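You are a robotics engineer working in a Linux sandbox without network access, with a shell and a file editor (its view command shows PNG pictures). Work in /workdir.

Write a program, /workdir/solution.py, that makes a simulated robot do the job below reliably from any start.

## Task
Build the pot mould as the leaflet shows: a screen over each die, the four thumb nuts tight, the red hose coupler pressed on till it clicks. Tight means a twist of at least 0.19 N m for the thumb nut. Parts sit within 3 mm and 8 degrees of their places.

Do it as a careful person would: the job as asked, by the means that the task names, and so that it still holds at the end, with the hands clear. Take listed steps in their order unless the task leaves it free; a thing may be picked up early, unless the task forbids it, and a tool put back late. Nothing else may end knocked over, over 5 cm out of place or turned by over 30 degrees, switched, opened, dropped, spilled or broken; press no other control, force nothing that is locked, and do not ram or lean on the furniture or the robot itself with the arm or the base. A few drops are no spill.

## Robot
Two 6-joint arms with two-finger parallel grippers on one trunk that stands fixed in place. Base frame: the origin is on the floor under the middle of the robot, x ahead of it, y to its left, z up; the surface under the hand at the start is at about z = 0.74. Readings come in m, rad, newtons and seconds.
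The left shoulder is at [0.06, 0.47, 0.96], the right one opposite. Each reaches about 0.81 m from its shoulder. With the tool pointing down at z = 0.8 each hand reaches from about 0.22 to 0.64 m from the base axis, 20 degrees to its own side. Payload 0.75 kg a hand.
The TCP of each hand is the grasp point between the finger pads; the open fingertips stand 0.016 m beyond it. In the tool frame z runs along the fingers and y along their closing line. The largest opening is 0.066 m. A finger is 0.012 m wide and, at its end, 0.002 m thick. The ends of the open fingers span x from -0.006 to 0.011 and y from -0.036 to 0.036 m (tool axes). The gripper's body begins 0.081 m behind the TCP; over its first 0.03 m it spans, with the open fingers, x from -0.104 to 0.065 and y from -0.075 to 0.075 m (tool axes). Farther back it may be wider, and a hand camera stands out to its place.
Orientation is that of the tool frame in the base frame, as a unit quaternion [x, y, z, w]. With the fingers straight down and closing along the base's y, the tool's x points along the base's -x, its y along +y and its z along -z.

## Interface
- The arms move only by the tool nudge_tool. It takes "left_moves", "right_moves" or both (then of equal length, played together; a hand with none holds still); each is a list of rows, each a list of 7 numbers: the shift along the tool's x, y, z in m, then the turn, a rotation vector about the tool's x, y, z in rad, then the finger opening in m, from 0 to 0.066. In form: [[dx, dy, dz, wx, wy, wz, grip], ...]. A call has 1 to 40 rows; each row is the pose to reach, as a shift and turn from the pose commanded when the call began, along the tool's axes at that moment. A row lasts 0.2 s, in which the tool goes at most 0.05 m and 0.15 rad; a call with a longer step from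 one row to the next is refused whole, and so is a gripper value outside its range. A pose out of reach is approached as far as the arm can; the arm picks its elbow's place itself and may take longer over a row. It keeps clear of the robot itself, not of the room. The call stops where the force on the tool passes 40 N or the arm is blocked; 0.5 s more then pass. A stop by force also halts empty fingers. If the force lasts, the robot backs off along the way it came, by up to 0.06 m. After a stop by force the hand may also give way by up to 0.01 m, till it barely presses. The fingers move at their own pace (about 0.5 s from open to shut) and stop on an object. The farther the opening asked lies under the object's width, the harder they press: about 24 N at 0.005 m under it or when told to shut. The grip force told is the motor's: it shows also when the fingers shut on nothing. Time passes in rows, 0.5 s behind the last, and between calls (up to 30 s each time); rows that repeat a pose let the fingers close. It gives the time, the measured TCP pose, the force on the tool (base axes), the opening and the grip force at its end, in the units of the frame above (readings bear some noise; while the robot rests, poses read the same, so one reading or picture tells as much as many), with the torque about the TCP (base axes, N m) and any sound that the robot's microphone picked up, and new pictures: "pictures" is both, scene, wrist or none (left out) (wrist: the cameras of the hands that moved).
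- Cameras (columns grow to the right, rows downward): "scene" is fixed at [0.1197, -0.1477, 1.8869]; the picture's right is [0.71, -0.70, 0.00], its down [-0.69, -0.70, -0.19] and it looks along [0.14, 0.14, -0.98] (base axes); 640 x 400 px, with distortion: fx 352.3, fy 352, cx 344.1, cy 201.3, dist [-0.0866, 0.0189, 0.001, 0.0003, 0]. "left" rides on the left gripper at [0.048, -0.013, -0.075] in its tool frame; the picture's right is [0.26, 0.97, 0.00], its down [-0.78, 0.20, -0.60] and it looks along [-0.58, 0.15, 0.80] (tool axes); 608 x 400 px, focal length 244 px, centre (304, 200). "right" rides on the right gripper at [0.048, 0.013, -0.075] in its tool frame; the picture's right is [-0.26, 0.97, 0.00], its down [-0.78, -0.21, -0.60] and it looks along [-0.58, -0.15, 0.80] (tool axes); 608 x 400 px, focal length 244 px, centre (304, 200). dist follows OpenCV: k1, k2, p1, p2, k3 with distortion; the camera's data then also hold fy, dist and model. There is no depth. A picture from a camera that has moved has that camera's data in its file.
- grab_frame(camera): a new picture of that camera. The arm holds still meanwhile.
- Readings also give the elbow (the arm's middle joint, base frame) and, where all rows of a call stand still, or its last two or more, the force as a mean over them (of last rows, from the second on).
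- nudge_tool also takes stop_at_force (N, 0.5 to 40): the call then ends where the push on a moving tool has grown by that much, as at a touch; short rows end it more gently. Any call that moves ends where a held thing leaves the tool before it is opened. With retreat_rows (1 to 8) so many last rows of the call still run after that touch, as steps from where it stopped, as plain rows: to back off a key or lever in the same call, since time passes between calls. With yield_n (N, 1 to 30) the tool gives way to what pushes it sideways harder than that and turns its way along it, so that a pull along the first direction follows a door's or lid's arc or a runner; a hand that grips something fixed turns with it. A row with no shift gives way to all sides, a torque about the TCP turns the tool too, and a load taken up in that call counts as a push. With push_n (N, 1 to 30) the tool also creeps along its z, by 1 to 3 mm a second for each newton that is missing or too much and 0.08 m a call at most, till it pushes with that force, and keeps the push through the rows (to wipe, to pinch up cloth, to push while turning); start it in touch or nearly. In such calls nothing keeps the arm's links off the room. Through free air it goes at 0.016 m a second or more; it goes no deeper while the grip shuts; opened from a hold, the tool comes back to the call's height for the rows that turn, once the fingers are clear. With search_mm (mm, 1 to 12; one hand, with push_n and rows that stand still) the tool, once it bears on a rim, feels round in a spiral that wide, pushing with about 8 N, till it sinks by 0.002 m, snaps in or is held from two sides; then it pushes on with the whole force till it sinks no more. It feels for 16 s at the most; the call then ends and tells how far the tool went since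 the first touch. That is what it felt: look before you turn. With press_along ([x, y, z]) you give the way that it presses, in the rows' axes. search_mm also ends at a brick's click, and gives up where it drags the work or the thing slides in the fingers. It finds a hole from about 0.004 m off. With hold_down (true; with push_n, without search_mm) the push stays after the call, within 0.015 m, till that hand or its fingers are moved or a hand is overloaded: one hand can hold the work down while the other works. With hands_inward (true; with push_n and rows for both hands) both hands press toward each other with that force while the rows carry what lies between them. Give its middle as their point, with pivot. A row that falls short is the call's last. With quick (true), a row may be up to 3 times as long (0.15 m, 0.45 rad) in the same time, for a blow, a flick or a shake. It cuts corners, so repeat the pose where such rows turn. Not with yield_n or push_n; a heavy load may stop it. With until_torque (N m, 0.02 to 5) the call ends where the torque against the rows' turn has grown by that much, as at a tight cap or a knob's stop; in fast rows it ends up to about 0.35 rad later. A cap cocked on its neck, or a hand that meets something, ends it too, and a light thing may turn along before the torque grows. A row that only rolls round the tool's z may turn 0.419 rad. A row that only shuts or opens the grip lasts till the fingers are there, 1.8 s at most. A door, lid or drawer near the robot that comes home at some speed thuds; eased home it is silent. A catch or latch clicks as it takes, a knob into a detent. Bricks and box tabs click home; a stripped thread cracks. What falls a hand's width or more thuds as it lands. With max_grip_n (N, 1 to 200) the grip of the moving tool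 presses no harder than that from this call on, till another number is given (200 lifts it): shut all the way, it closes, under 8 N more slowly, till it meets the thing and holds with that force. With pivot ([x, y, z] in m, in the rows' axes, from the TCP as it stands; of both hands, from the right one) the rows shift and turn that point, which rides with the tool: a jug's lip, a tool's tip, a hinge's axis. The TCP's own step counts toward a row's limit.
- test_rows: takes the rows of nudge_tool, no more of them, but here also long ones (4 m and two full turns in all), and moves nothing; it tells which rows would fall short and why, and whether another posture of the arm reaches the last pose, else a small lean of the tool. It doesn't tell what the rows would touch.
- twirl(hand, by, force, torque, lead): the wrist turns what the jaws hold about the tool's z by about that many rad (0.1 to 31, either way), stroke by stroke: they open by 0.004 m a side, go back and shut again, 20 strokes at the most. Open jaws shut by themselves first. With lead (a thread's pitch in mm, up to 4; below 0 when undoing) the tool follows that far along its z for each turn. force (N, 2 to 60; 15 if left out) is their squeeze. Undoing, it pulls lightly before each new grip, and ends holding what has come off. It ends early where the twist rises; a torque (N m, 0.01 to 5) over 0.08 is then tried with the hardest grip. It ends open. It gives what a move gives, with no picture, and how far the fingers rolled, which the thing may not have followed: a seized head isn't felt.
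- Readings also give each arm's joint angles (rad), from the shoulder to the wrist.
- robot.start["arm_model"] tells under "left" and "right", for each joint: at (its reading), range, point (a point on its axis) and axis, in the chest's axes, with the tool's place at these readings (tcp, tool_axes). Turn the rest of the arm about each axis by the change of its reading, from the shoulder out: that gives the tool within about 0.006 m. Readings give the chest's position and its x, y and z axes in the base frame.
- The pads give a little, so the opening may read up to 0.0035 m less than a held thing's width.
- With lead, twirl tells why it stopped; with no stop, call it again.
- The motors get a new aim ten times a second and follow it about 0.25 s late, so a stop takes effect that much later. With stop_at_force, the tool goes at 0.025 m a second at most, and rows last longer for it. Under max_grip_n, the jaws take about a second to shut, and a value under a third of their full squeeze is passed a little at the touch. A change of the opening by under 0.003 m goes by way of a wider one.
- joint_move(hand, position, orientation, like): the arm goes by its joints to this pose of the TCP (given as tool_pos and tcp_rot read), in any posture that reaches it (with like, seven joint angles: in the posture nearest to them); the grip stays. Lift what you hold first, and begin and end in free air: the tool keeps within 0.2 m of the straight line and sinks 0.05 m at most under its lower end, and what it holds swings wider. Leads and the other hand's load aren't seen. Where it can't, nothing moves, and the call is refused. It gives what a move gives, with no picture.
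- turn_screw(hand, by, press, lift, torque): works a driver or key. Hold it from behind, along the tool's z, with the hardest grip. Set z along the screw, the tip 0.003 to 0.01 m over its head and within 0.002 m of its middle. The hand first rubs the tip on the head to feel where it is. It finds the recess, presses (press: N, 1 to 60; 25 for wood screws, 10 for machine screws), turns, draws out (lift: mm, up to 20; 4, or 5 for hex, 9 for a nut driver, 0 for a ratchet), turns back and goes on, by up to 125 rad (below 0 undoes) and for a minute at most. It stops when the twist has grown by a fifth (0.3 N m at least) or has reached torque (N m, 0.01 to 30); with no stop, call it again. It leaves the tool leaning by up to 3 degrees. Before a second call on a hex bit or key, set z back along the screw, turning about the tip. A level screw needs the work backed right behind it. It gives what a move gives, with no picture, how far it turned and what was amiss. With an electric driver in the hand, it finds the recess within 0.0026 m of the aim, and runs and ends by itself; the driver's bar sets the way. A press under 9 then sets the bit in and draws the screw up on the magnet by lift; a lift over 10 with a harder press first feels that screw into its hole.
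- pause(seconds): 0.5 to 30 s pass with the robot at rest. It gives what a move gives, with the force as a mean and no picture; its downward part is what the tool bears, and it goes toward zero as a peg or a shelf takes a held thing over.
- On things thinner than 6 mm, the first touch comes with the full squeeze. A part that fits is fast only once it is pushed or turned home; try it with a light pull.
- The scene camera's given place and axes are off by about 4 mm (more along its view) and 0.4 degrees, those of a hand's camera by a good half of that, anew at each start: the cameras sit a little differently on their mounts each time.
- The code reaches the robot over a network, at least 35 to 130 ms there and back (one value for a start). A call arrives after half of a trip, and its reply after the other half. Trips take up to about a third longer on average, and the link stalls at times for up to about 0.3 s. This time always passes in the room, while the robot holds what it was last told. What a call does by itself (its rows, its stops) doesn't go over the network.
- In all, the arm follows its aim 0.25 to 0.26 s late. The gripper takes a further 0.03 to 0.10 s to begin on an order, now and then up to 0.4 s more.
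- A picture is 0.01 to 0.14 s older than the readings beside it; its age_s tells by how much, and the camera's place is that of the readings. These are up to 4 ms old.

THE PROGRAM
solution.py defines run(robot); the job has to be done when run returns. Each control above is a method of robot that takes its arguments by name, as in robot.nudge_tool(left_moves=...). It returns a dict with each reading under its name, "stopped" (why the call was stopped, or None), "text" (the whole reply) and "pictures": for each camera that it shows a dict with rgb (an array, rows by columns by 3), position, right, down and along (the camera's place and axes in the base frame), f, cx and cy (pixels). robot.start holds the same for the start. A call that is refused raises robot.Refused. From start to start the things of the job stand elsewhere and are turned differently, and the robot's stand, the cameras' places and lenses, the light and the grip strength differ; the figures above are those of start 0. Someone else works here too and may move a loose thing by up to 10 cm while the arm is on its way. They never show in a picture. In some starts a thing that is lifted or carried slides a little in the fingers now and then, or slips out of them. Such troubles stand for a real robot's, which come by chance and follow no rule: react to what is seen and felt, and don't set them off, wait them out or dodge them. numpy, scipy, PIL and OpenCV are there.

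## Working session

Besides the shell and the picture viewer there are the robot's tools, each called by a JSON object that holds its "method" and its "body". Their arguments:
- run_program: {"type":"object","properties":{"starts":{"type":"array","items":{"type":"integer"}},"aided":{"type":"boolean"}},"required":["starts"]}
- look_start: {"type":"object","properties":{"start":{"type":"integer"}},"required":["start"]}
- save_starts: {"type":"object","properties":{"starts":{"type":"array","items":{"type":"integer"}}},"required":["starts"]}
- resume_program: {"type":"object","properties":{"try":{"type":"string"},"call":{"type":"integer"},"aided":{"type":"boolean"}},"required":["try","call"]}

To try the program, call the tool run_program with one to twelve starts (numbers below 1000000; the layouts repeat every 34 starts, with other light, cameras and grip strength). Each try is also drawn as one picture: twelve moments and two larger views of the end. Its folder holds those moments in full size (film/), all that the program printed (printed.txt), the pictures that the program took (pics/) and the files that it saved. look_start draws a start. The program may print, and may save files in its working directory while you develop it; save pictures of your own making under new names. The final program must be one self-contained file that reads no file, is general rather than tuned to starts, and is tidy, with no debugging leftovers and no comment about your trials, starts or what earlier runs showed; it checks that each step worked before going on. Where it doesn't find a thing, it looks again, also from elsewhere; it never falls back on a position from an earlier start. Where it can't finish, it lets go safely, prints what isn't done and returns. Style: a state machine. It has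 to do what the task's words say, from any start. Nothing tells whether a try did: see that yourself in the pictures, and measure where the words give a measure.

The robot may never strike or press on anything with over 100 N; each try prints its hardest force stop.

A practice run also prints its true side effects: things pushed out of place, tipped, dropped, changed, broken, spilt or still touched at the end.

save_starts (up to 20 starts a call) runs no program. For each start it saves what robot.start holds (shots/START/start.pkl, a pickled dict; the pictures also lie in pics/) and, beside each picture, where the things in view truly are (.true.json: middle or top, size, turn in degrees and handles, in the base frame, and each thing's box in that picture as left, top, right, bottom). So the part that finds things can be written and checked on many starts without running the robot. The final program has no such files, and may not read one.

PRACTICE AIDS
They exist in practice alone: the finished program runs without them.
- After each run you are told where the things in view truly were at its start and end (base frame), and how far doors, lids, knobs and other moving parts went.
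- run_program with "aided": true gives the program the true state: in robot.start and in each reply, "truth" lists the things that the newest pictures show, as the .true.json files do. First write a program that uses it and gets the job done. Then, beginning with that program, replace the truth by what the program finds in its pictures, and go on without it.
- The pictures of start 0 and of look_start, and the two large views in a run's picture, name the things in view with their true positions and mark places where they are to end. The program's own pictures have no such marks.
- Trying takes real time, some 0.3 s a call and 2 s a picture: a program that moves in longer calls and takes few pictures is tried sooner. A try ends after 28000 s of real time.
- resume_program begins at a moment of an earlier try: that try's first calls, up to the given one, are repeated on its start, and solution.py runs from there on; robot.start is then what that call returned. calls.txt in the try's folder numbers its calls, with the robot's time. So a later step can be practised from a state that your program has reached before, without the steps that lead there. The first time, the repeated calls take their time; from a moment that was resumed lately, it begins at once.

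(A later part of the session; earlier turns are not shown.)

```bash
cd /workdir && cat src/60_plan.py
```

```text
# ---------------------------------------------------------------------------------------------
# Planning: which arm takes which part, how, and by which way
# ---------------------------------------------------------------------------------------------

CRUISE = TABLE + 0.095      # clear of everything on the table and on the mould
STAND_EDGE, STAND_TOP = 0.19, 0.84      # the robot keeps its hands out of the room behind and below these
RELAY_COST = 2.5
LEVEL = 0.14                # the slant up to which the fingers count as side by side

# Joint angles that a planned pose keeps within, and the stretch before them over which it grows costly.
EASY_LOW = np.array([-2.0, -1.5, 0.42, -2.5, 0.28, -2.85])
EASY_HIGH = np.array([2.0, 1.24, 2.8, 2.5, 2.1, 2.85])
EASY_STRETCH = np.array([0.3, 0.17, 0.45, 1.2, 0.35, 1.2])


def lattice(xs, ys, zs):
    return np.array(list(product(xs, ys, zs))) * MM


def finger_section(z):
    """Points round a finger at this place along it, y counted from its pad."""
    sections = np.array([(-59, -28, 25, 7, 34), (-52, -25, 27, 6, 32), (-44, -22, 26.5, 5.5, 29),
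                         (-36, -19, 20, 4.5, 24), (-23, -14.5, 16.5, 3.7, 18.5), (15.6, -1, 8.6, 0, 2.3)])
    low, high, inner, outer = (np.interp(z, sections[:, 0], column) for column in sections.T[1:])
    xs, ys = (np.linspace(a, b, int((b - a) / 8) + 2) for a, b in ((low, high), (inner, outer)))
    return np.vstack([lattice(xs[1:-1], (inner, outer), [z]), lattice((low, high), ys, [z])])


FINGER_POINTS = np.vstack([finger_section(z) for z in np.linspace(15.6, -59, 16)])
BODY_POINTS = np.vstack([lattice((-28, 28), range(-75, 76, 15), (-81, -115)),
                         lattice((38, 47, 57, 66), (-26, -17, -9, 0), (-66, -75, -83, -92)),
                         lattice((-105, -82, -60), range(-26, 27, 13), (-100, -145))])


def hand_points(arm, opening):
    """Points on the hand's surface in the tool frame."""
    return np.vstack(both_fingers(FINGER_POINTS, opening) + [BODY_POINTS * (1, arm.sign, 1)])


@dataclass(frozen=True, eq=False)
class Grip:
    tool: np.ndarray        # the tool's pose in the part's frame
    width: float
    cost: float
    margin: float = 16 * MM

    @property
    def opening(self):
        return min(self.width + self.margin, WIDE)


def release_opening(kind, width):
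    return width + (3.5 if kind.family == "bar" else 10) * MM


def grips(place, width, tilts, cost=0.0, yaw=0):
    return [Grip(hand_pose(np.array(place) * MM, yaw * DEG, tilt * DEG), width * MM, cost + ((tilt - 15) / 35) ** 2)
            for tilt in tilts]


def bar_grips(web):
    """Across the bar, near enough to its middle for it to stay level, or on a web between two windows."""
    across = [grip for back in (0, 15, 28, 38)
              for grip in grips((0, -back, 5), 56.7, (0, 15, 25, 33, 40, 44, 48), (back / 28) ** 3, 90)]
    return across + [grip for y in (PITCH / 2, -PITCH / 2) for grip in grips((0, y, 5.5), web, (15, 30, 38, 45), 1)]


def cone_grips(height, width, square):
    """Above the centre of mass; far away, leaning near the top; a square part also askew, past its corners."""
    steep = (38, 43, 46, 49, 52, 55)
    found = grips((0, 0, height), width, (0, 15, 25, 33, 40)) + grips((0, 0, height + 5), width - 1.5, steep, 0.7)
    for yaw, (depth, cost) in product((-28, -14, 14, 28, 45) * square, ((8, 2), (5, 6))):
        place = rot_z(yaw * DEG) @ (depth, 0, height + 5)
        found += grips(place, width - 1.5 + abs(yaw) / 4.5, steep, cost + abs(yaw) / 10, yaw)
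    return found


GRIPS = {ROUND_DIE: cone_grips(22, 31.1, False),
         SQUARE_DIE: cone_grips(22, 27.9, True),
         ROUND_SCREEN: cone_grips(25, 35.5, False),
         SQUARE_SCREEN: cone_grips(25, 32, True),
         ROUND_BAR: bar_grips(14.1),
         SQUARE_BAR: bar_grips(18.6),
         NUT: grips((0, 0, 19.5), 27.2, (22, 30, 38)) + grips((0, 0, 22.5), 27.2, (43, 47, 51), 0.5),
         COUPLER: grips((0, 0, 20), 20.4, (15, 25, 33, 40)) + grips((0, 0, 37), 11.2, (33, 40, 44, 48, 52), 1)}


def toppled_grips(kind, top, foot):
    """From the side of its top or of its foot, each with a height on its axis and its width there; or by its ends."""
    found = [Grip(hand_pose(height * MM * UP, 0, sign * tilt * DEG), width * MM, 0.0)
             for (height, width), tilts in ((top, range(42, 100, 6)), (foot, range(102, 163, 6)))
             for sign, tilt in product((1, -1), tilts)]
    lying = pose(kind.height / 2 * UP, rot_y(-90 * DEG))
    found += [Grip(lying @ hand_pose((0, 0, 0), yaw * DEG, tilt * DEG), kind.height, 3.0)
              for yaw, tilt in product((90, -90), (-40, -20, 0, 20, 40) if kind.folds else [0])]
    return [replace(grip, tool=grip.tool @ pose(3 * MM * UP)) for grip in found]


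TOPPLED_GRIPS = {kind: toppled_grips(kind, top, foot) for kind, top, foot in (
    (ROUND_DIE, (18, 32.5), (11, 34.5)), (SQUARE_DIE, (18, 29.5), (11, 31.5)),
    (ROUND_SCREEN, (23, 36.5), (1, 52.2)), (SQUARE_SCREEN, (23, 33.5), (1, 49.2)),
    (NUT, (21, 27.2), (5, 17.3)), (COUPLER, (21, 20.4), (7, 23.8)))}


def tight_grips(kind):
    """For a part that is wedged in: barely open, a little along its axis, or not so deep."""
    return [replace(grip, tool=shifted(grip.tool, z=along * MM) @ pose(-back * MM * UP), margin=6 * MM,
                    cost=min(grip.cost, 1) + 4 + (abs(along) + back) / 10)
            for grip, along, back in product(GRIPS[kind] + TOPPLED_GRIPS.get(kind, []), (0, 4, -4), (0, 3))
            if along == 0 or grip not in GRIPS[kind]]


def alike(kind):
    """The turns about its axis that leave a part the same."""
    count = kind.folds or 24
    return [pose(rot=rot_z(2 * np.pi * k / count)) for k in range(count)]


@dataclass
class Plan:
    cost: float = np.inf
    arm: Arm = None
    thing: Thing = None
    grip: Grip = None
    slot: Slot = None
    setbacks: int = 0


def cheapest(plans):
    return min(plans, key=lambda plan: plan.cost, default=Plan())


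class Planner:
    """Makes one decision on the world as it is believed now. `part` is the one to be handled."""

    def __init__(self, world, part=None, as_filled=()):
        self.world, self.part = world, part
        things = world.standing() + [Thing(slot.kind, world.seat(slot), None) for slot in as_filled]
        self.obstacles = [(thing, inverse(thing.frame)) for thing in things if thing is not part]
        self.leaflet = None if world.leaflet is None else world.plate.frame @ world.leaflet
        self.known = {}

    # Poses

    def gap_to_things(self, points):
        points = points[points[:, 2] < CRUISE]
        gap = 0.05
        for thing, back in self.obstacles:
            near = points[np.hypot(*(points - thing.middle).T[:2]) < thing.kind.radius + 0.03]
            if len(near):
                gap = min(gap, thing.kind.shape.gaps(apply(back, near)).min())
        return gap

    def gap_to_leaflet(self, points):
        return np.inf if self.leaflet is None else LEAFLET_ROOM.gaps(apply(inverse(self.leaflet), points)).min()

    def crowding(self, arm, tool, opening, brush=0.0):
        """The cost of the hand's nearness to things, the leaflet, the stand and, fingertips aside, the table."""
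        local = hand_points(arm, opening)
        points = apply(tool, local)
        if points[:, 2].min() < TABLE - 2 * MM:
            return np.inf
        gap = min(self.gap_to_things(points) + brush, self.gap_to_leaflet(points),
                  np.maximum(points[:, 0] - STAND_EDGE, points[:, 2] - STAND_TOP).min(),
                  points[local[:, 2] < -0.02, 2].min() - TABLE)
        return np.inf if gap < 0 else 3 * max(1 - gap / (12 * MM), 0) ** 3

    @staticmethod
    def strain(arm, tool, slant=LEVEL):
        """The cost of a pose's nearness to the ends of the arm's range, and of a slant of the closing line."""
        if tool[2, 2] > -0.5 or abs(tool[2, 1]) > slant:
            return np.inf
        joints = arm.solve(tool)
        room = np.minimum(joints - EASY_LOW, EASY_HIGH - joints) / EASY_STRETCH
        if room.min() < 0:
            return np.inf
        hanging = max(joints[1] + 0.015 - JOINT_HIGH[1], 0)     # only its sag takes the shoulder so far
        return (3 * (np.clip(1 - room, 0, 1) ** 2).sum() + 0.03 * (joints[3] ** 2 + joints[5] ** 2)
                + 150 * hanging + 20 * max(abs(tool[2, 1]) - LEVEL, 0))

    def distrust(self, tool):
        """The cost of a pose's nearness to those at which taking a part has failed."""
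        steps = [between(tool, other) for other in self.world.misgrasps if norm((tool - other)[:3, 3]) < 0.06]
        return sum(3 * np.exp(-(norm(step[:3]) / 0.03) ** 2 - (norm(step[3:]) / 0.4) ** 2) for step in steps)

    def cost(self, arm, tool, opening):
        return self.strain(arm, tool) + self.crowding(arm, tool, opening)

    def stance(self, arm, frame, kind, tool, opening, slant=LEVEL, brush=0.0):
        """The best of the like ways to hold a part at `frame`: its cost and the tool in the part's frame."""
        tools = [turn @ tool for turn in alike(kind)]
        best = (np.inf, tool)
        strains = [self.strain(arm, frame @ tool, slant) for tool in tools]
        for strain, tool in sorted(zip(strains, tools), key=lambda pair: pair[0]):
            if strain >= best[0]:
                break
            cost = strain + self.crowding(arm, frame @ tool, opening, brush) + self.distrust(frame @ tool)
            if cost < best[0]:
                best = (cost, tool)
        return best

    # Ways

    @staticmethod
    def moving_points(arm):
        """Points of the hand and of what it holds, in the tool frame."""
        held = [apply(arm.held.frame, arm.held.kind.shape.samples[::3, :3])] if arm.held else []
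        return np.vstack([hand_points(arm, arm.opening)] + held)

    def retreat(self, points, gap):
        """The shift that draws the points back from the leaflet until they keep this gap."""
        shift = np.zeros(3)
        while self.gap_to_leaflet(points + shift) < gap:
            shift -= 5 * MM * self.leaflet[:3, 0]
        return shift

    @staticmethod
    def eased(arm, tool):
        """A pose in free air, drawn in or raised until the arm takes it easily."""
        for _ in range(60):
            joints = arm.solve(tool)
            if joints[2] < 0.6:
                tool = pose(-4 * MM * rot_z(joints[0])[:, 0]) @ tool
            elif joints[4] < 0.28 or abs(joints[3]) > 2.5:
                tool = shifted(tool, z=8 * MM)
            else:
                break
        return tool

    def aloft(self, arm, tool):
        """The pose raised until the hand and what it holds are at cruising height, clear of the leaflet."""
        local = self.moving_points(arm)
        tool = self.eased(arm, shifted(tool, z=max(CRUISE - apply(tool, local)[:, 2].min(), 0)))
        return self.eased(arm, pose(self.retreat(apply(tool, local), 8 * MM)) @ tool)

    def route(self, arm, goal):
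        """Poses that swing the hand to the goal, changing its heading, reach, height, yaw and tilt evenly.

        Each is drawn back as far as any pose on the way between its two neighbours needs to pass the leaflet.
        """
        def polar(tool):
            wrist = apply(tool, -HAND * UP)
            (yaw, tilt), heading = hand_angles(tool), arm.heading(wrist)
            reach = norm((wrist - arm.shoulder)[:2])
            return np.array([heading, reach, apply(tool, PINCH)[2], wrap(yaw - heading), tilt])

        def swung(heading, reach, height, turn, tilt):
            tool = hand_pose((0, 0, height), heading + turn, tilt)
            shift = arm.shoulder + rot_z(heading)[:, 0] * reach - apply(tool, -HAND * UP)
            return self.eased(arm, shifted(tool, *shift[:2]))

        start, end, local = polar(arm.tool), polar(goal), self.moving_points(arm)
        legs = int((abs(end - start) / (0.15, 0.08, 0.08, 0.26, 0.13)).max()) + 1
        tools = [arm.tool] + [swung(*at) for at in np.linspace(start, end, 3 * legs + 1)[1:-1]] + [goal]
        retreats = [self.retreat(apply(tool, local), LEAFLET_BERTH) for tool in tools]
        stops = []
        for index in range(0, len(tools), 3):
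            retreat = max(retreats[max(index - 3, 0):index + 4], key=norm)
            if retreat.any() or 0 < index < 3 * legs:
                stops.append(self.eased(arm, pose(retreat) @ tools[index]))
        return stops + [goal]

    def stroke(self, arm, place, tilt, opening):
        """The longest run of falling yaws over which the hand can turn about a place at this tilt."""
        yaws = arm.heading(place) + np.arange(112, -113, -7) * DEG
        runs = groupby(yaws, lambda yaw: self.cost(arm, hand_pose(place, yaw, tilt), opening) < 2.2)
        return max((list(run) for easy, run in runs if easy), key=len, default=[])

    # Plans

    def setting(self, arm, tool, width, slot):
        """The best stance for letting go of a part in its slot."""
        frame = shifted(self.world.seat(slot), z=slot.drop)
        return self.stance(arm, frame, slot.kind, tool, release_opening(slot.kind, width))

    def setting_cost(self, arm, grip, slot):
        if (arm, grip, slot) not in self.known:
            self.known[arm, grip, slot] = self.setting(arm, grip.tool, grip.width, slot)[0]
        return self.known[arm, grip, slot]

    def takings(self, frame, kind, arms, tight=False):
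        """All ways to take up a part that rests at `frame`, as plans without a slot. `tight` ones may brush things."""
        plans = []
        choice = tight_grips(kind) if tight else TOPPLED_GRIPS[kind] if kind.toppled(frame) else GRIPS[kind]
        for arm, grip in product(arms, choice):
            if norm((frame[:3, 3] - arm.shoulder)[:2]) < 0.85:
                cost, tool = self.stance(arm, frame, kind, grip.tool, grip.opening, 0.45 + 0.25 * tight, 4 * MM * tight)
                if cost < np.inf:
                    cost += grip.cost + (0.4 + 0.6 * self.part.failures) * arm.parked
                    plans.append(Plan(cost, arm, self.part, replace(grip, tool=tool)))
        return sorted(plans, key=lambda plan: plan.cost)

    def direct(self, takings, slot):
        best = Plan()
        for plan in takings:
            if plan.cost < best.cost:
                cost = plan.cost + self.setting_cost(plan.arm, plan.grip, slot)
                best = cheapest([best, replace(plan, cost=cost, slot=slot)])
        return best

    def spare_slots(self, kind, arms, near, most):
        """Free spots on the table, those first that suit these arms and lie near a place."""
        def awkwardness(spot):
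            return max(abs(norm((spot - arm.shoulder)[:2]) - 0.45) for arm in arms) + 0.2 * norm(spot - near)
        foot = kind.shape.solids[0].samples[::4, :3]
        slots, taken = [], set()
        for spot in sorted(self.world.table, key=awkwardness):
            if len(taken) < most and all(norm(spot - other) > 0.03 for other in taken):
                for yaw in {0: [0], 2: range(0, 180, 20), 4: [0, 45]}[kind.folds]:
                    frame = pose(spot, rot_z(yaw * DEG))
                    points = apply(frame, foot)
                    room = min(self.gap_to_things(points), self.gap_to_leaflet(points))
                    if room > 14 * MM and self.world.bears(apply(frame, 0.5 * foot[::6])):
                        slots.append(Slot(kind, inverse(self.world.plate.frame) @ frame, spare=True))
                        taken.add(tuple(spot))
        return slots

    def resting(self, arm, tool, width, spares, limit=np.inf):
        """A plan to put down a part that is held so: upright, nearly so, or lying where it can be stood up."""
        kind, options = self.part.kind, [(0.0, slot) for slot in spares]
        spots = list(dict.fromkeys(tuple(self.world.seat(slot)[:3, 3]) for slot in spares))[:3 * bool(kind.leans)]
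        for spot, tilt, yaw in product(np.array(spots), range(-54, 55, 6), range(0, 360, 30)):
            rot = (hand_pose(spot, yaw * DEG, tilt * DEG) @ inverse(tool))[:3, :3]
            lean = lean_of(rot) / DEG
            if lean < 17 or abs(lean - kind.leans[0]) < 17:
                slot = Slot(kind, inverse(self.world.plate.frame) @ kind.resting(spot, rot), spare=True)
                options.append((min(0.5 + (lean / 12) ** 2, 8 + ((lean - kind.leans[0]) / 12) ** 2), slot))
        best = Plan(limit)
        for cost, slot in sorted(options, key=lambda option: option[0]):
            lying = kind.toppled(slot.frame)
            if cost + 3 * lying < best.cost:
                cost += self.setting(arm, tool, width, slot)[0]
                if lying and cost + 3 < best.cost:
                    takings = self.takings(self.world.seat(slot), kind, [arm])
                    cost += cheapest(plan for plan in takings if plan.grip.tool[2, 2] < -0.45).cost - 3
                best = cheapest([best, Plan(cost + 3 * lying, slot=slot)])
        return best

    def resting_slot(self, arm):
        """A free spot where the arm can put down what it holds, if there is one."""
        spares = self.spare_slots(self.part.kind, [arm], arm.tool[:3, 3], 12)
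        return self.resting(arm, inverse(self.part.frame), arm.opening, spares).slot

    def righting(self, takings):
        """A plan that stands a toppled part up, or lays it down so that this is easier."""
        spares = {arm: self.spare_slots(self.part.kind, [arm], self.part.place, 3) for arm in self.world.arms}
        best = Plan()
        for plan in sorted(takings, key=lambda plan: plan.grip.tool[2, 2]):
            if plan.cost < best.cost:
                rest = self.resting(plan.arm, plan.grip.tool, plan.grip.width, spares[plan.arm], best.cost - plan.cost)
                if rest.slot:
                    best = replace(plan, cost=plan.cost + rest.cost, slot=rest.slot)
        return best

    def relay(self, takings, slot, best):
        """A plan that puts the part where it can be taken anew for the slot, if one beats the best."""
        for first, second in product(self.world.arms, repeat=2):
            own = [plan for plan in takings if plan.arm is first]
            if not own or own[0].cost + RELAY_COST >= best.cost:
                continue
            least = RELAY_COST + min(grip.cost + self.setting_cost(second, grip, slot) for grip in GRIPS[slot.kind])
            if own[0].cost + least >= best.cost:
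                continue
            for spare in self.spare_slots(slot.kind, (first, second), self.part.place, 8):
                leg = self.direct(own, spare)
                if leg.cost + least < best.cost:
                    rest = self.direct(self.takings(self.world.seat(spare), slot.kind, [second]), slot)
                    best = cheapest([best, replace(leg, cost=leg.cost + RELAY_COST + rest.cost)])
        return best

    def clearing(self, place):
        """A plan that takes the part out of the way of a place."""
        if self.part.toppled:
            return self.righting(self.own_takings)
        return cheapest(self.direct([plan for plan in self.own_takings if plan.arm is arm], spare)
                        for arm in self.world.arms
                        for spare in self.spare_slots(self.part.kind, [arm], self.part.place, 12)
                        if norm(self.world.seat(spare)[:3, 3] - place) > self.part.kind.radius + 0.08)

    @cached_property
    def own_takings(self):
        return self.takings(self.part.frame, self.part.kind, self.world.arms)

    def freeing(self):
        """A plan that takes a part out of a tight spot and puts it down in the open."""
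        return self.righting(self.takings(self.part.frame, self.part.kind, self.world.arms, tight=True)[:20])

    def plan(self, slot, due):
        """How to get the part on its way to the slot; one that is not yet due stays on the table."""
        if self.part.toppled:
            return self.righting(self.own_takings)
        return self.relay(self.own_takings, slot, self.direct(self.own_takings, slot) if due else Plan())
```

```bash
cd /workdir && cat src/90_job.py
```

```text
# ---------------------------------------------------------------------------------------------
# The job
# ---------------------------------------------------------------------------------------------

THREAD = 1.25 * MM / (2 * np.pi)    # how far a nut sinks per rad
TIGHT = 0.21                        # twist above that of a running nut, in N m
SNUG = 0.8 * MM                     # a nut waits this far above the bar, which it would otherwise tip
NUT_HEAD = 19.5 * MM                # how far above its foot a nut is gripped
NUT_OPENING = 40 * MM
MOST_TRIES = 24                     # for one slot


class State(Enum):
    SURVEY = auto()
    CALIBRATE = auto()
    CHOOSE = auto()
    SEARCH = auto()
    RECHECK = auto()
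    MAKE_ROOM = auto()
    LOCATE = auto()
    GRASP = auto()
    CARRY = auto()
    ALIGN = auto()
    INSERT = auto()
    THREAD = auto()
    SCREW = auto()
    TIGHTEN = auto()
    PRESS = auto()
    RELEASE = auto()
    VERIFY = auto()
    RECOVER = auto()
    PUT_BACK = auto()
    GIVE_UP = auto()
    FINISH = auto()
    DONE = auto()


class Job:
    """The state machine. Each state is the method of the same name, which returns the next state."""

    def __init__(self, robot):
        self.robot = robot
        self.world = World(robot)
        self.steps = leaflet_steps()
        self.state = State.SURVEY
        self.arm = self.world.arms[0]
        self.slot = self.steps[0][0]    # the slot that is due
        self.plan = Plan()
        self.origin = None              # the tool's pose when it took the part
        self.yaw = 0.0                  # of the hand when it sets the part down
        self.sought = []                # families that were looked for in vain
        self.running_twists = []

    def run(self):
        while self.state is not State.DONE:
            log(self.state.name)
            checkpoint(self)
            try:
                self.state = getattr(self, self.state.name.lower())()
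            except (Trouble, self.robot.Refused, np.linalg.LinAlgError) as trouble:
                print(f"{self.state.name.lower()}, {self.slot.kind.name}: {trouble}")
                log("TROUBLE", trouble)
                self.slot.tries += 1
                after = State.RECOVER if self.slot.tries <= MOST_TRIES else State.GIVE_UP
                self.state = {State.GIVE_UP: State.FINISH, State.FINISH: State.DONE}.get(self.state, after)
        left = [slot.kind.name for slot in self.open_slots()]
        print("Not done: " + ", ".join(left) if left else "The mould is built.")

    def open_slots(self):
        return [slot for step in self.steps for slot in step if not slot.filled or slot.fastenings]

    # Moves in free air

    def rise(self):
        """Lift the hand to cruising height, at first straight up."""
        arm = self.arm
        goal = Planner(self.world).aloft(arm, arm.tool)
        climb = goal[2, 3] - arm.tool[2, 3]
        if climb > 6 * MM:
            arm.go(*[shifted(arm.tool, z=share * min(climb, 0.04)) for share in (0.3, 0.6, 1)], goal, pace=0.4)

    def travel(self, tool):
        """Bring the hand over a pose, at cruising height or higher."""
        arm, planner = self.arm, Planner(self.world)
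        self.rise()
        stale = arm.parked or arm.drift > 1
        arm.trim, arm.parked = np.zeros(6), False
        if stale:
            arm.sync()
        arm.go(*planner.route(arm, planner.aloft(arm, tool)), pace=0.7 if arm.held else 1.0)

    def park(self):
        arm = self.arm
        if not arm.parked:
            self.travel(arm.forward(self.world.rests[arm][0]))
            arm.parked = True

    def use(self, arm):
        """Work with this arm, once the other one is out of the way."""
        if arm is not self.arm:
            self.park()
            self.arm = arm

    def hover(self, arm, tool, opening):
        """Bring an empty hand over a pose."""
        self.use(arm)
        self.rise()
        arm.grip = opening
        self.travel(tool)

    def overlook(self, place, turn=0, tilt=-15, height=0.14, arm=None):
        """Bring a hand's camera over a place, and give that arm."""
        arm = arm or min(self.world.arms, key=lambda arm: norm(arm.shoulder - place) + 0.1 * arm.parked)
        yaw = arm.heading(place) + turn * DEG
        self.hover(arm, hand_pose(np.r_[place[:2], TABLE + height] - 0.04 * rot_z(yaw)[:, 0], yaw, tilt * DEG), WIDE)
        return arm

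    def overviews(self):
        """Yield cameras that show the table's middle: the scene's, with the arms folded each way, then the hands'."""
        for _ in REST_HEADINGS:
            for self.arm in self.world.arms:
                self.park()
            yield self.world.scene
            for arm, postures in self.world.rests.items():
                postures.append(postures.pop(0))
                arm.parked = False
        for y in (0.02, -0.02, 0.15, -0.15):
            yield self.overlook(np.array([0.5, y, TABLE]), 30 * np.sign(y), 5, 0.27)

    def viewpoints(self, families):
        """Yield cameras: where parts of these families were lost, where they may be, then all over the table."""
        world = self.world
        for family in families:
            for turn in (0, 50, -50) if family in world.traces else ():
                yield self.overlook(world.traces[family], turn)
            self.park()
            for sighting in world.sightings(world.scene, world.scene.picture(), family, family in world.traces)[:3]:
                for turn, tilt in ((0, -15), (50, 10)):
                    yield self.overlook(sighting.frame[:3, 3], turn, tilt, 0.11)
        for sign, (x, y) in product((1, -1), ((0.35, 0.5), (0.6, 0.45), (0.62, 0.12), (0.42, 0.28), (0.3, 0.1))):
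            yield self.overlook(np.array([x, sign * y, TABLE]))

    # The held part

    def above(self, height, yaw=None):
        """The tool's pose that holds the part this far above its seat."""
        part, seat = self.arm.held, shifted(self.world.seat(self.plan.slot), z=height)
        turn = (self.yaw if yaw is None else yaw) - hand_angles(seat @ inverse(part.frame))[0]
        if part.kind.folds:
            turn -= wrap(turn, 2 * np.pi / part.kind.folds)
        return seat @ pose(rot=rot_z(turn)) @ inverse(part.frame)

    def offset(self):
        """Where the held part's foot is from its seat."""
        return (self.arm.tool @ self.arm.held.frame - self.world.seat(self.plan.slot))[:3, 3]

    def sees_held(self):
        """Look how the part sits in the hand. True if it is found there."""
        arm = self.arm
        seen = arm.opening > 5 * MM and self.world.look(arm, arm.held)
        if seen:
            arm.hold = arm.opening
        return seen

    def slipped(self):
        """Have the fingers shut on nothing or, down among the things, on something else than the part?"""
        arm = self.arm
        low = apply(arm.tool, PINCH)[2] < CRUISE - 15 * MM
        return arm.opening < 5 * MM or low and abs(arm.opening - arm.hold) > 5 * MM and not self.sees_held()

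    def watch_held(self):
        if not self.sees_held() and (self.slipped() or not self.plan.slot.spare):
            raise Trouble("it has slipped in the fingers or out of them")

    def wiggle(self, height, radius, press):
        """Press the part down lightly while leading it round a small circle."""
        tool, axis = self.above(height), self.world.seat(self.plan.slot)[:3, 3]
        sway = min(0.7 * radius / self.arm.held.kind.radius, 3 * DEG)
        circle = [pose(radius * rot_z(a)[:, 0]) @ turned(tool, axis, rot_z(sway * np.sin(3 * a)))
                  for a in np.linspace(0, 2.5 * np.pi, 16 if radius else 0)]
        self.arm.go(*circle, tool, pace=0.1, press=press)
        log("  wiggle", radius, self.offset() * 1e3, st(self.arm))

    def let_go(self, frame):
        """Open the fingers a little; the part is believed to come to rest at about `frame`."""
        arm, part = self.arm, self.arm.held
        arm.held, arm.load = None, 0.0
        self.expect(part, frame, 1)
        arm.set_grip(release_opening(part.kind, arm.opening))

    def expect(self, part, frame, doubt):
        spread = doubt * np.repeat([1.5 * MM, 2.5 * DEG], 3)
        self.world.put(part, frame, freedom(part.kind, frame, frame[:3, 3], spread))

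    def sits_right(self, part, slot):
        """Did the last picture show the part in the slot? A nut may still be high on its stud."""
        seen = inverse(self.world.seat(slot)) @ part.frame
        turn = wrap(yaw_of(seen), 2 * np.pi / part.kind.folds) if part.kind.folds else 0
        away = norm(seen[:2 if part.kind is NUT else 3, 3])
        log("  sits", part.kind.name, fmt(seen), "%.2f/%.2f" % (part.quality, part.share), truth(part.place, .01))
        clear = part.quality > least_merit(part.kind.family) + 0.05
        return clear and away < 3 * MM and max(abs(turn), lean_of(seen)) < 7 * DEG

    # A nut on its stud

    def reach_nut(self):
        """Bring the hand that can turn the nut best to it. Gives the tilt and the yaws of a stroke."""
        planner, head = Planner(self.world, self.plan.thing), self.nut_head()
        options = [(arm, tilt * DEG, planner.stroke(arm, head - self.nut_height() * UP, tilt * DEG, NUT_OPENING))
                   for arm in self.world.arms for tilt in (18, 26, 34, 42)]
        arm, tilt, yaws = max(options, key=lambda way: min(len(way[2]), 25) * (1 + 0.25 * (way[0] is self.arm)))
        if len(yaws) < 3:
            raise Trouble("no hand has room to turn it")
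        if norm(apply(arm.tool, PINCH) - head) > 15 * MM:
            over = hand_pose(head + 20 * MM * UP, yaws[0], tilt)
            self.hover(arm, over, NUT_OPENING)
            arm.settle(over, 1.5 * MM)
        return tilt, yaws

    def nut_height(self):
        return self.plan.thing.place[2] - self.world.seat(self.plan.slot)[2, 3]

    def nut_head(self):
        return self.world.seat(self.plan.slot)[:3, 3] + (self.nut_height() + NUT_HEAD) * UP

    def watch_nut(self):
        nut = self.plan.thing
        self.world.belief.loosen(nut.block, np.diag([0.2 * MM, 0.2 * MM, 1 * MM, 0, 0, 0]) ** 2)
        self.world.look(self.arm)
        log("  nut", (nut.place - self.world.seat(self.plan.slot)[:3, 3]) * 1e3, "%.2f" % nut.quality, truth(nut.place, .01))
        if nut.quality < 0.25:
            raise Trouble("it is not seen on its stud")

    def grip_nut(self, tilt, yaws):
        """Swing the open fingers back round the nut and shut them. Gives the poses of the stroke."""
        arm, head = self.arm, self.nut_head()
        back = yaws[:1 + np.argmin(abs(wrap(yaws - hand_angles(arm.tool)[0])))][::-1]
        arm.slide(hand_pose(head, back[0], tilt), 0.5)
        arm.go(*[hand_pose(head, yaw, tilt) for yaw in back])
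        if norm(arm.miss(hand_pose(head, yaws[0], tilt))) > 1.5 * MM:
            arm.settle(hand_pose(head, yaws[0], tilt), 1.2 * MM)
        arm.set_grip(0)
        if abs(arm.opening - 2 * NUT.radius) > 5 * MM:
            raise Trouble("the fingers did not close on it")
        room = max(self.nut_height(), 0)
        return [hand_pose(head - min(THREAD * (yaws[0] - yaw), room) * UP, yaw, tilt) for yaw in yaws[1:]]

    def twist(self):
        """The twist that the hand puts on the nut, beyond that of a running one."""
        return self.arm.moment[2] - np.median(self.running_twists or [0.1])

    # States

    def survey(self):
        """Find the plate, the leaflet and the parts."""
        world = self.world
        for camera in self.overviews():
            picture = camera.picture()
            sighting = find_plate(picture)
            log("plate", sighting.merit)
            if sighting.merit > LANDMARK:
                world.plate = world.plate or world.add(sighting)
                world.leaflet = find_leaflet(picture, sighting.frame)
                if world.leaflet is not None:
                    break
        if not world.plate:
            print("The base plate is not to be seen.")
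            return State.FINISH
        world.look(camera)
        return State.CALIBRATE

    def calibrate(self):
        """Look at the plate from several sides with each hand, to learn how the arms differ from their readings."""
        world = self.world
        for arm in sorted(world.arms, key=lambda arm: arm is not self.arm):
            mounted, qualities = False, []
            for turn, tilt, height in ((0, 10, 0.17), (-80, 0, 0.13), (0, 30, 0.12), (80, 0, 0.13), (150, -20, 0.13)):
                self.overlook(world.plate.place, turn, tilt, height, arm)
                mounted = mounted or arm.fit_mount()
                world.look(arm)
                qualities.append(world.plate.quality)
            log("calibrated", world.turn_doubt(arm) / DEG, np.array(qualities), arm.errors * 1e3)
            if world.turn_doubt(arm) > 0.3 * DEG or np.median(qualities) < Fit.GOOD:
                world.start_over()
                raise Trouble(f"the {arm.side} hand's camera does not find the plate")
        world.mark_table()
        return State.CHOOSE

    def plan_for(self, part):
        due = part.kind is self.slot.kind
        slot = self.slot if due else next((slot for slot in self.open_slots() if slot.kind is part.kind), None)
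        plan = Planner(self.world, part).plan(slot, due) if slot else Plan()
        return replace(plan, cost=plan.cost + part.failures)

    def shut_in_later(self, part):
        """Will the part be harder to reach once all that comes before it stands on the mould?"""
        slots = self.open_slots()
        last = max((index for index, slot in enumerate(slots) if slot.kind is part.kind), default=-1)
        if last < 0 or part.place[0] < self.world.plate.place[0]:
            return False
        earlier = slots[:last + (sum(slot.kind is part.kind for slot in slots) > 1)]
        now, later = (cheapest(Planner(self.world, part, filled).own_takings).cost for filled in ([], earlier))
        return later > now + 0.6

    def urgency(self, slot):
        """Within a step, far slots are filled first; then the nuts are tightened in rounds."""
        reach = min(norm(self.world.seat(slot)[:3, 3] - arm.shoulder) for arm in self.world.arms)
        return not slot.filled, slot.fastenings, reach

    def choose(self):
        """Pick the slot that is due, and the part that gets there best."""
        world, slots = self.world, self.open_slots()
        if not slots:
            return State.FINISH
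        self.slot = slot = max((slot for slot in slots if slot.kind is slots[0].kind), key=self.urgency)
        slot.tries += 1
        if slot.tries > MOST_TRIES:
            return State.GIVE_UP
        for part in world.things:
            if part.slot is slot:
                self.plan = Plan(thing=part, slot=slot)
                return State.TIGHTEN if slot.filled else State.VERIFY
        parts = [part for part in world.loose() if part.kind is slot.kind]
        if not parts and slot.kind.family in self.sought:
            self.sought.remove(slot.kind.family)
< truncated lines 326-329 >
...ed and part.kind.family == slot.kind.family and not parts]
        for choice in (fallen, filter(self.shut_in_later, world.loose()), parts):
            self.plan = cheapest(map(self.plan_for, choice))
            if self.plan.arm:
                return State.LOCATE
        return State.RECHECK

    def search(self):
        """Look for the parts that are missing. One may have fallen right into a slot."""
        world = self.world
        families = [family for family in world.lacking() if family not in self.sought]
        for camera in self.viewpoints(families):
            world.look(camera, anywhere=True)
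            if set(families) - set(world.lacking()):
                part = world.things[-1]
                part.slot = next((slot for slot in self.open_slots()
                                  if slot.kind is part.kind and self.sits_right(part, slot)), None)
                return State.CHOOSE
        self.sought += families
        self.slot.tries += MOST_TRIES // 4
        raise Trouble(f"a {families[0]} is not to be seen")

    def recheck(self):
        """No known part will do for the slot: look closely at the most doubtful one of its family."""
        world, kind = self.world, self.slot.kind
        parts = [part for part in world.loose() if part.kind.family == kind.family]
        if not parts:
            raise Trouble("none is left")
        part = min(parts, key=lambda part: part.sure + part.failures - 10 * (part.kind is kind))
        part.failures += part.sure
        seen = world.look(self.overlook(part.middle, 40 * (part.failures % 3 - 1), 0, 0.11), part)
        if seen and part.kind is kind and not self.plan_for(part).arm:
            self.plan = Plan(thing=part)
            return State.MAKE_ROOM
        return State.CHOOSE

    def make_room(self):
        """No hand gets at the part: move a neighbour away, or reach in with little room, or look for it anew."""
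        world, part = self.world, self.plan.thing
        gaps = {other: other.kind.shape.gaps(apply(inverse(other.frame), [part.middle]))[0] - part.kind.radius
                for other in world.loose() if other is not part}
        for other in sorted((other for other in gaps if gaps[other] < 0.025), key=gaps.get) + [part]:
            planner = Planner(world, other)
            self.plan = planner.freeing() if other is part else planner.clearing(part.middle)
            if self.plan.arm:
                return State.GRASP
        world.forget(part, part.middle)
        raise Trouble("no hand gets at it")

    def locate(self):
        """Look at the part from above, and plan anew with what is seen."""
        plan, part = self.plan, self.plan.thing
        tool = part.frame @ plan.grip.tool
        yaw, tilt = hand_angles(tool)
        self.hover(plan.arm, pose(-0.055 * np.tan(max(tilt, 0)) * rot_z(yaw)[:, 0]) @ tool, WIDE)
        if not self.world.look(self.arm, part):
            raise Trouble("it is not where it was")
        self.plan = self.plan_for(part)
        if part.kind is plan.slot.kind and self.plan.arm is self.arm:
            return State.GRASP
        part.failures += part.kind is plan.slot.kind
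        return State.CHOOSE

    def grasp(self):
        """Come down on the part, with a last look from near by, shut the fingers and lift it."""
        arm, world, part, grip = self.arm, self.world, self.plan.thing, self.plan.grip
        log("  plan", part.kind.name, fmt(part.frame), arm.side, "cost %.1f tilt %.0f" % (self.plan.cost, hand_angles(part.frame @ grip.tool)[1] / DEG), apply(grip.tool, PINCH) * 1e3, "to", fmt(self.plan.slot.frame), arm.solve(part.frame @ grip.tool))
        before, tool = part.frame, part.frame @ grip.tool
        top = apply(part.frame, part.kind.shape.corners)[:, 2].max() - apply(tool, PINCH)[2]
        way_in = (UP - tool[2, 1] * tool[:3, 1]) / (1 - tool[2, 1] ** 2)
        self.hover(arm, shifted(tool, *(top + 20 * MM) * way_in), grip.opening)
        arm.settle(shifted(tool, *(top + 20 * MM) * way_in), 2 * MM)
        if not world.look(arm, part) or part.kind is not self.plan.slot.kind or (
                abs(between(before, part.frame)) > np.repeat([8 * MM, 8 * DEG], 3)).any():
            raise Trouble("it is not as it seemed from above")
        tool = part.frame @ grip.tool
        world.misgrasps.append(tool)
        arm.settle(shifted(tool, *(top + 9 * MM) * way_in), 1.2 * MM)
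        arm.slide(tool, 0.15)
        if norm(arm.miss(tool)) > 1.2 * MM and arm.miss(tool)[2] < 8 * MM:
            arm.learn(0.5)
            arm.settle(tool, 1 * MM, tries=3)
        if arm.miss(tool)[2] > 5 * MM:
            raise Trouble("the fingers do not get round it")
        arm.set_grip(0)
        log("  shut", arm.miss(tool) * 1e3, st(arm), truth(part.middle))
        if abs(arm.opening - grip.width) > 7 * MM:
            raise Trouble("the fingers did not close on it")
        arm.held, arm.load, arm.hold = part, part.kind.weight, arm.opening
        self.origin = world.misgrasps.pop()
        centred = pose(-arm.miss(tool) @ tool[:3, :3] * (1, 0, 1)) @ inverse(grip.tool)
        world.put(part, centred, held_freedom(part.kind, centred))
        self.rise()
        return State.CARRY

    def carry(self):
        """Bring the part over its slot, or over a free spot if it cannot go there as it is held."""
        self.watch_held()
        arm, part = self.arm, self.arm.held
        planner, slot = Planner(self.world, part), self.plan.slot
        cost, tool = planner.setting(arm, inverse(part.frame), arm.opening, slot)
        if cost == np.inf or self.plan.setbacks > 1:
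            slot = planner.resting_slot(arm)
            if not slot:
                return State.PUT_BACK
            self.plan.slot = slot
            cost, tool = planner.setting(arm, inverse(part.frame), arm.opening, slot)
        tool = self.world.seat(slot) @ tool
        self.yaw, tilt = hand_angles(tool)
        if part.kind is NUT and not slot.spare:
            stroke = planner.stroke(arm, apply(tool, PINCH), tilt, release_opening(NUT, arm.opening))
            self.yaw = stroke[len(stroke) // 6] if stroke else self.yaw
        log("  carry cost %.1f yaw %.0f tilt %.0f" % (cost, self.yaw / DEG, tilt / DEG), arm.solve(self.above(0)), st(arm))
        self.travel(self.above(0))
        return State.ALIGN

    def align(self):
        """Come down to just above the slot's mouth, watching the part and the plate together."""
        arm, slot = self.arm, self.plan.slot
        self.watch_held()
        for height in (slot.entry + 14 * MM, slot.mouth + 7 * MM):
            arm.settle(self.above(height), 1.5 * MM)
            if height < slot.mouth + 10 * MM or slot.entry > slot.mouth:
                self.watch_held()
        arm.settle(self.above(slot.mouth + 3.5 * MM), 0.6 * MM, tries=5)
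        log("  over", self.offset() * 1e3, st(arm), truth(self.world.seat(slot)[:3, 3], .01))
        arm.heard = ""
        return State.THREAD if slot.kind is NUT and not slot.spare else State.INSERT

    def insert(self):
        """Feel the part into the slot's mouth and down onto its seat."""
        slot = self.plan.slot
        if not slot.spare:
            for radius in np.array([0, 1.5, 2.5, 4]) * MM:
                self.wiggle(slot.mouth - 2 * MM, radius, 2.5)
                if self.offset()[2] < slot.mouth - 3 * MM and norm(self.offset()[:2]) < 6 * MM:
                    break
            else:
                raise Trouble("it does not go in")
            if slot.kind is COUPLER:
                return State.PRESS
        for radius in np.array([0, 1.5, 2.5]) * MM:
            self.wiggle(slot.drop, radius, 0 if slot.drop else 1.5 + radius / MM)
            if self.offset()[2] < 1.3 * slot.drop + 2 * MM or slot.spare:
                return State.RELEASE
        raise Trouble("it does not go down to its seat")

    def thread(self):
        """Start the nut on its stud with the grip that brought it, and try it with a light pull."""
        arm, slot = self.arm, self.plan.slot
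        height = slot.mouth - 1.3 * MM
        for radius in (0, 1.5 * MM):
            self.wiggle(height, radius, 3)
        if self.offset()[2] > slot.mouth + 1 * MM:
            raise Trouble("it does not go onto its stud")
        stroke = Planner(self.world, arm.held).stroke(
            arm, apply(arm.tool, PINCH), hand_angles(arm.tool)[1], release_opening(NUT, arm.opening))
        yaws = [self.yaw] + [yaw for yaw in stroke if yaw < self.yaw]
        tools = [self.above(height - THREAD * (self.yaw - yaw), yaw) for yaw in yaws]
        arm.go(*tools, press=3)
        started = self.offset()[2]
        log("  turned", (self.yaw - yaws[-1]) / DEG, self.offset() * 1e3, st(arm))
        arm.go(shifted(tools[-1], z=2 * MM), press=-3)
        log("  pulled", self.offset() * 1e3, st(arm))
        if self.offset()[2] > started + 3 * MM:
            raise Trouble("its thread has not caught")
        arm.go(tools[-1])
        self.let_go(shifted(self.world.seat(slot), z=started))
        self.plan.thing.slot = slot
        return State.SCREW

    def screw(self):
        """Run the nut down, stroke by stroke, until it is just above the bar."""
        tilt, yaws = self.reach_nut()
        arm, stiff = self.arm, 0
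        for _ in range(int(20 * MM / THREAD / (yaws[0] - yaws[-1]))):
            self.watch_nut()
            rest = self.nut_height() - SNUG
            if rest < (1.7 if stiff else 0.25) * MM:
                return State.RELEASE
            if stiff > 2:
                raise Trouble("it has jammed")
            arm.go(*self.grip_nut(tilt, [yaw for yaw in yaws if THREAD * (yaw - yaws[-1]) < rest]))
            stiff = stiff + 1 if self.twist() > TIGHT / 2 else 0
            self.running_twists.append(arm.moment[2])
            log("  stroke", len(yaws), tilt / DEG, (apply(arm.tool, PINCH) - self.nut_head()) * 1e3, st(arm))
            arm.set_grip(NUT_OPENING)
        raise Trouble("it does not run down")

    def tighten(self):
        """Turn the nut in short steps, until the twist has twice been felt to be high."""
        tilt, yaws = self.reach_nut()
        arm, felt = self.arm, 0
        for _ in range(int(4 * MM / THREAD / (yaws[0] - yaws[-1]))):
            self.watch_nut()
            tools = self.grip_nut(tilt, yaws)
            for first in range(0, len(tools), 4):
                arm.go(*tools[first:first + 4], pace=0.5)
                felt += self.twist() > TIGHT
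                log("  twist %.2f" % self.twist(), arm.miss(tools[0]) * 1e3, st(arm))
                if felt == 2 or self.twist() > TIGHT / 2 and norm(arm.miss(tools[0])[:2]) > 3 * MM:
                    break
            arm.set_grip(NUT_OPENING)
            if felt == 2:
                self.slot.fastenings -= 1
                return State.RELEASE
        raise Trouble("it does not get tight")

    def press(self):
        """Press the coupler down, harder and harder, until it clicks."""
        for force in range(5, 33, 3):
            self.wiggle(max(self.offset()[2] - 1 * MM, 0), 0, force)
            if "snap" in self.arm.heard or "click" in self.arm.heard:
                self.slot.fastenings = 0
                return State.RELEASE
        raise Trouble("it does not click")

    def release(self):
        """Let go, draw back and look."""
        arm, world, part, slot = self.arm, self.world, self.plan.thing, self.plan.slot
        seat = world.seat(slot)
        if arm.held:
            if not slot.drop:
                arm.go(self.above(self.offset()[2]), press=arm.load)
            self.let_go(seat)
        if not slot.spare:
            part.slot = slot
        elif lean_of(seat) < 1 * DEG:
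            world.put(part, seat, resting_freedom(part.kind, seat, 3 * MM))
        else:
            world.forget(part, part.middle)
        arm.slide(shifted(arm.tool, z=0.035), 0.3)
        for other in world.things:
            if other.slot:
                world.belief.loosen(other.block, np.diag([0.2 * MM] * 3 + [0.3 * DEG] * 3) ** 2)
        world.look(arm)
        return State.CHOOSE if slot.spare else State.VERIFY

    def verify(self):
        """Check that the part sits right, if need be from other sides. If not, it is to be taken anew."""
        world, part, slot = self.world, self.plan.thing, self.plan.slot
        views = [(0, 20), (50, 10), (-50, 10)]
        while not self.sits_right(part, slot):
            if not views:
                part.slot, slot.fastenings = None, FASTENINGS.get(slot.kind, 0)
                if part.quality < Fit.GOOD:
                    world.forget(part, part.place)
                raise Trouble("it does not sit right")
            self.expect(part, part.frame if part.quality > Fit.GOOD or part.kind is NUT else world.seat(slot), 3)
            world.look(self.overlook(part.place, *views.pop(0), height=0.11))
        if part.kind is NUT and self.nut_height() > 2.8 * MM:
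            slot.tries += 1
            return State.SCREW if slot.tries <= MOST_TRIES else State.GIVE_UP
        if part.kind is COUPLER and slot.fastenings:
            part.slot = None
            raise Trouble("it has not clicked")
        slot.filled = True
        return State.CHOOSE

    def recover(self):
        """Get the hand free, and go on with the part or without it."""
        arm, world, part, slot = self.arm, self.world, self.arm.held, self.plan.slot
        self.slot.filled = False
        self.plan.setbacks += 1
        if self.plan.thing:
            self.plan.thing.failures += 1
        arm.wait()
        if part and self.slipped():
            if not slot.spare and norm(self.offset()[:2]) < 10 * MM:
                part.slot = slot
                self.expect(part, shifted(world.seat(slot), z=slot.mouth * (part.kind is NUT)), 3)
                part.quality = 0.0
            else:
                world.forget(part, apply(arm.tool, PINCH))
            arm.held, arm.load = None, 0.0
        if not arm.held and arm.grip == 0:
            arm.set_grip(arm.opening + 10 * MM)
        self.rise()
        if world.table is None:
            return State.SURVEY
        if not arm.held:
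            return State.CHOOSE
        return State.CARRY if self.plan.setbacks < 4 else State.PUT_BACK

    def put_back(self):
        """Lay the held part back where it was taken, to be found anew."""
        arm, part = self.arm, self.arm.held
        self.travel(self.origin)
        arm.slide(self.origin, 0.15)
        self.let_go(arm.tool @ part.frame)
        self.world.forget(part, part.middle)
        return State.CHOOSE

    def give_up(self):
        """Put back what the hand holds, and open it."""
        arm = self.arm
        if arm.held and not self.slipped():
            self.put_back()
        elif arm.grip == 0:
            arm.set_grip(arm.opening + 10 * MM)
        return State.FINISH

    def finish(self):
        self.park()
        return State.DONE


def run(robot):
    robot = _Counted(robot)
    Job(robot).run()
```

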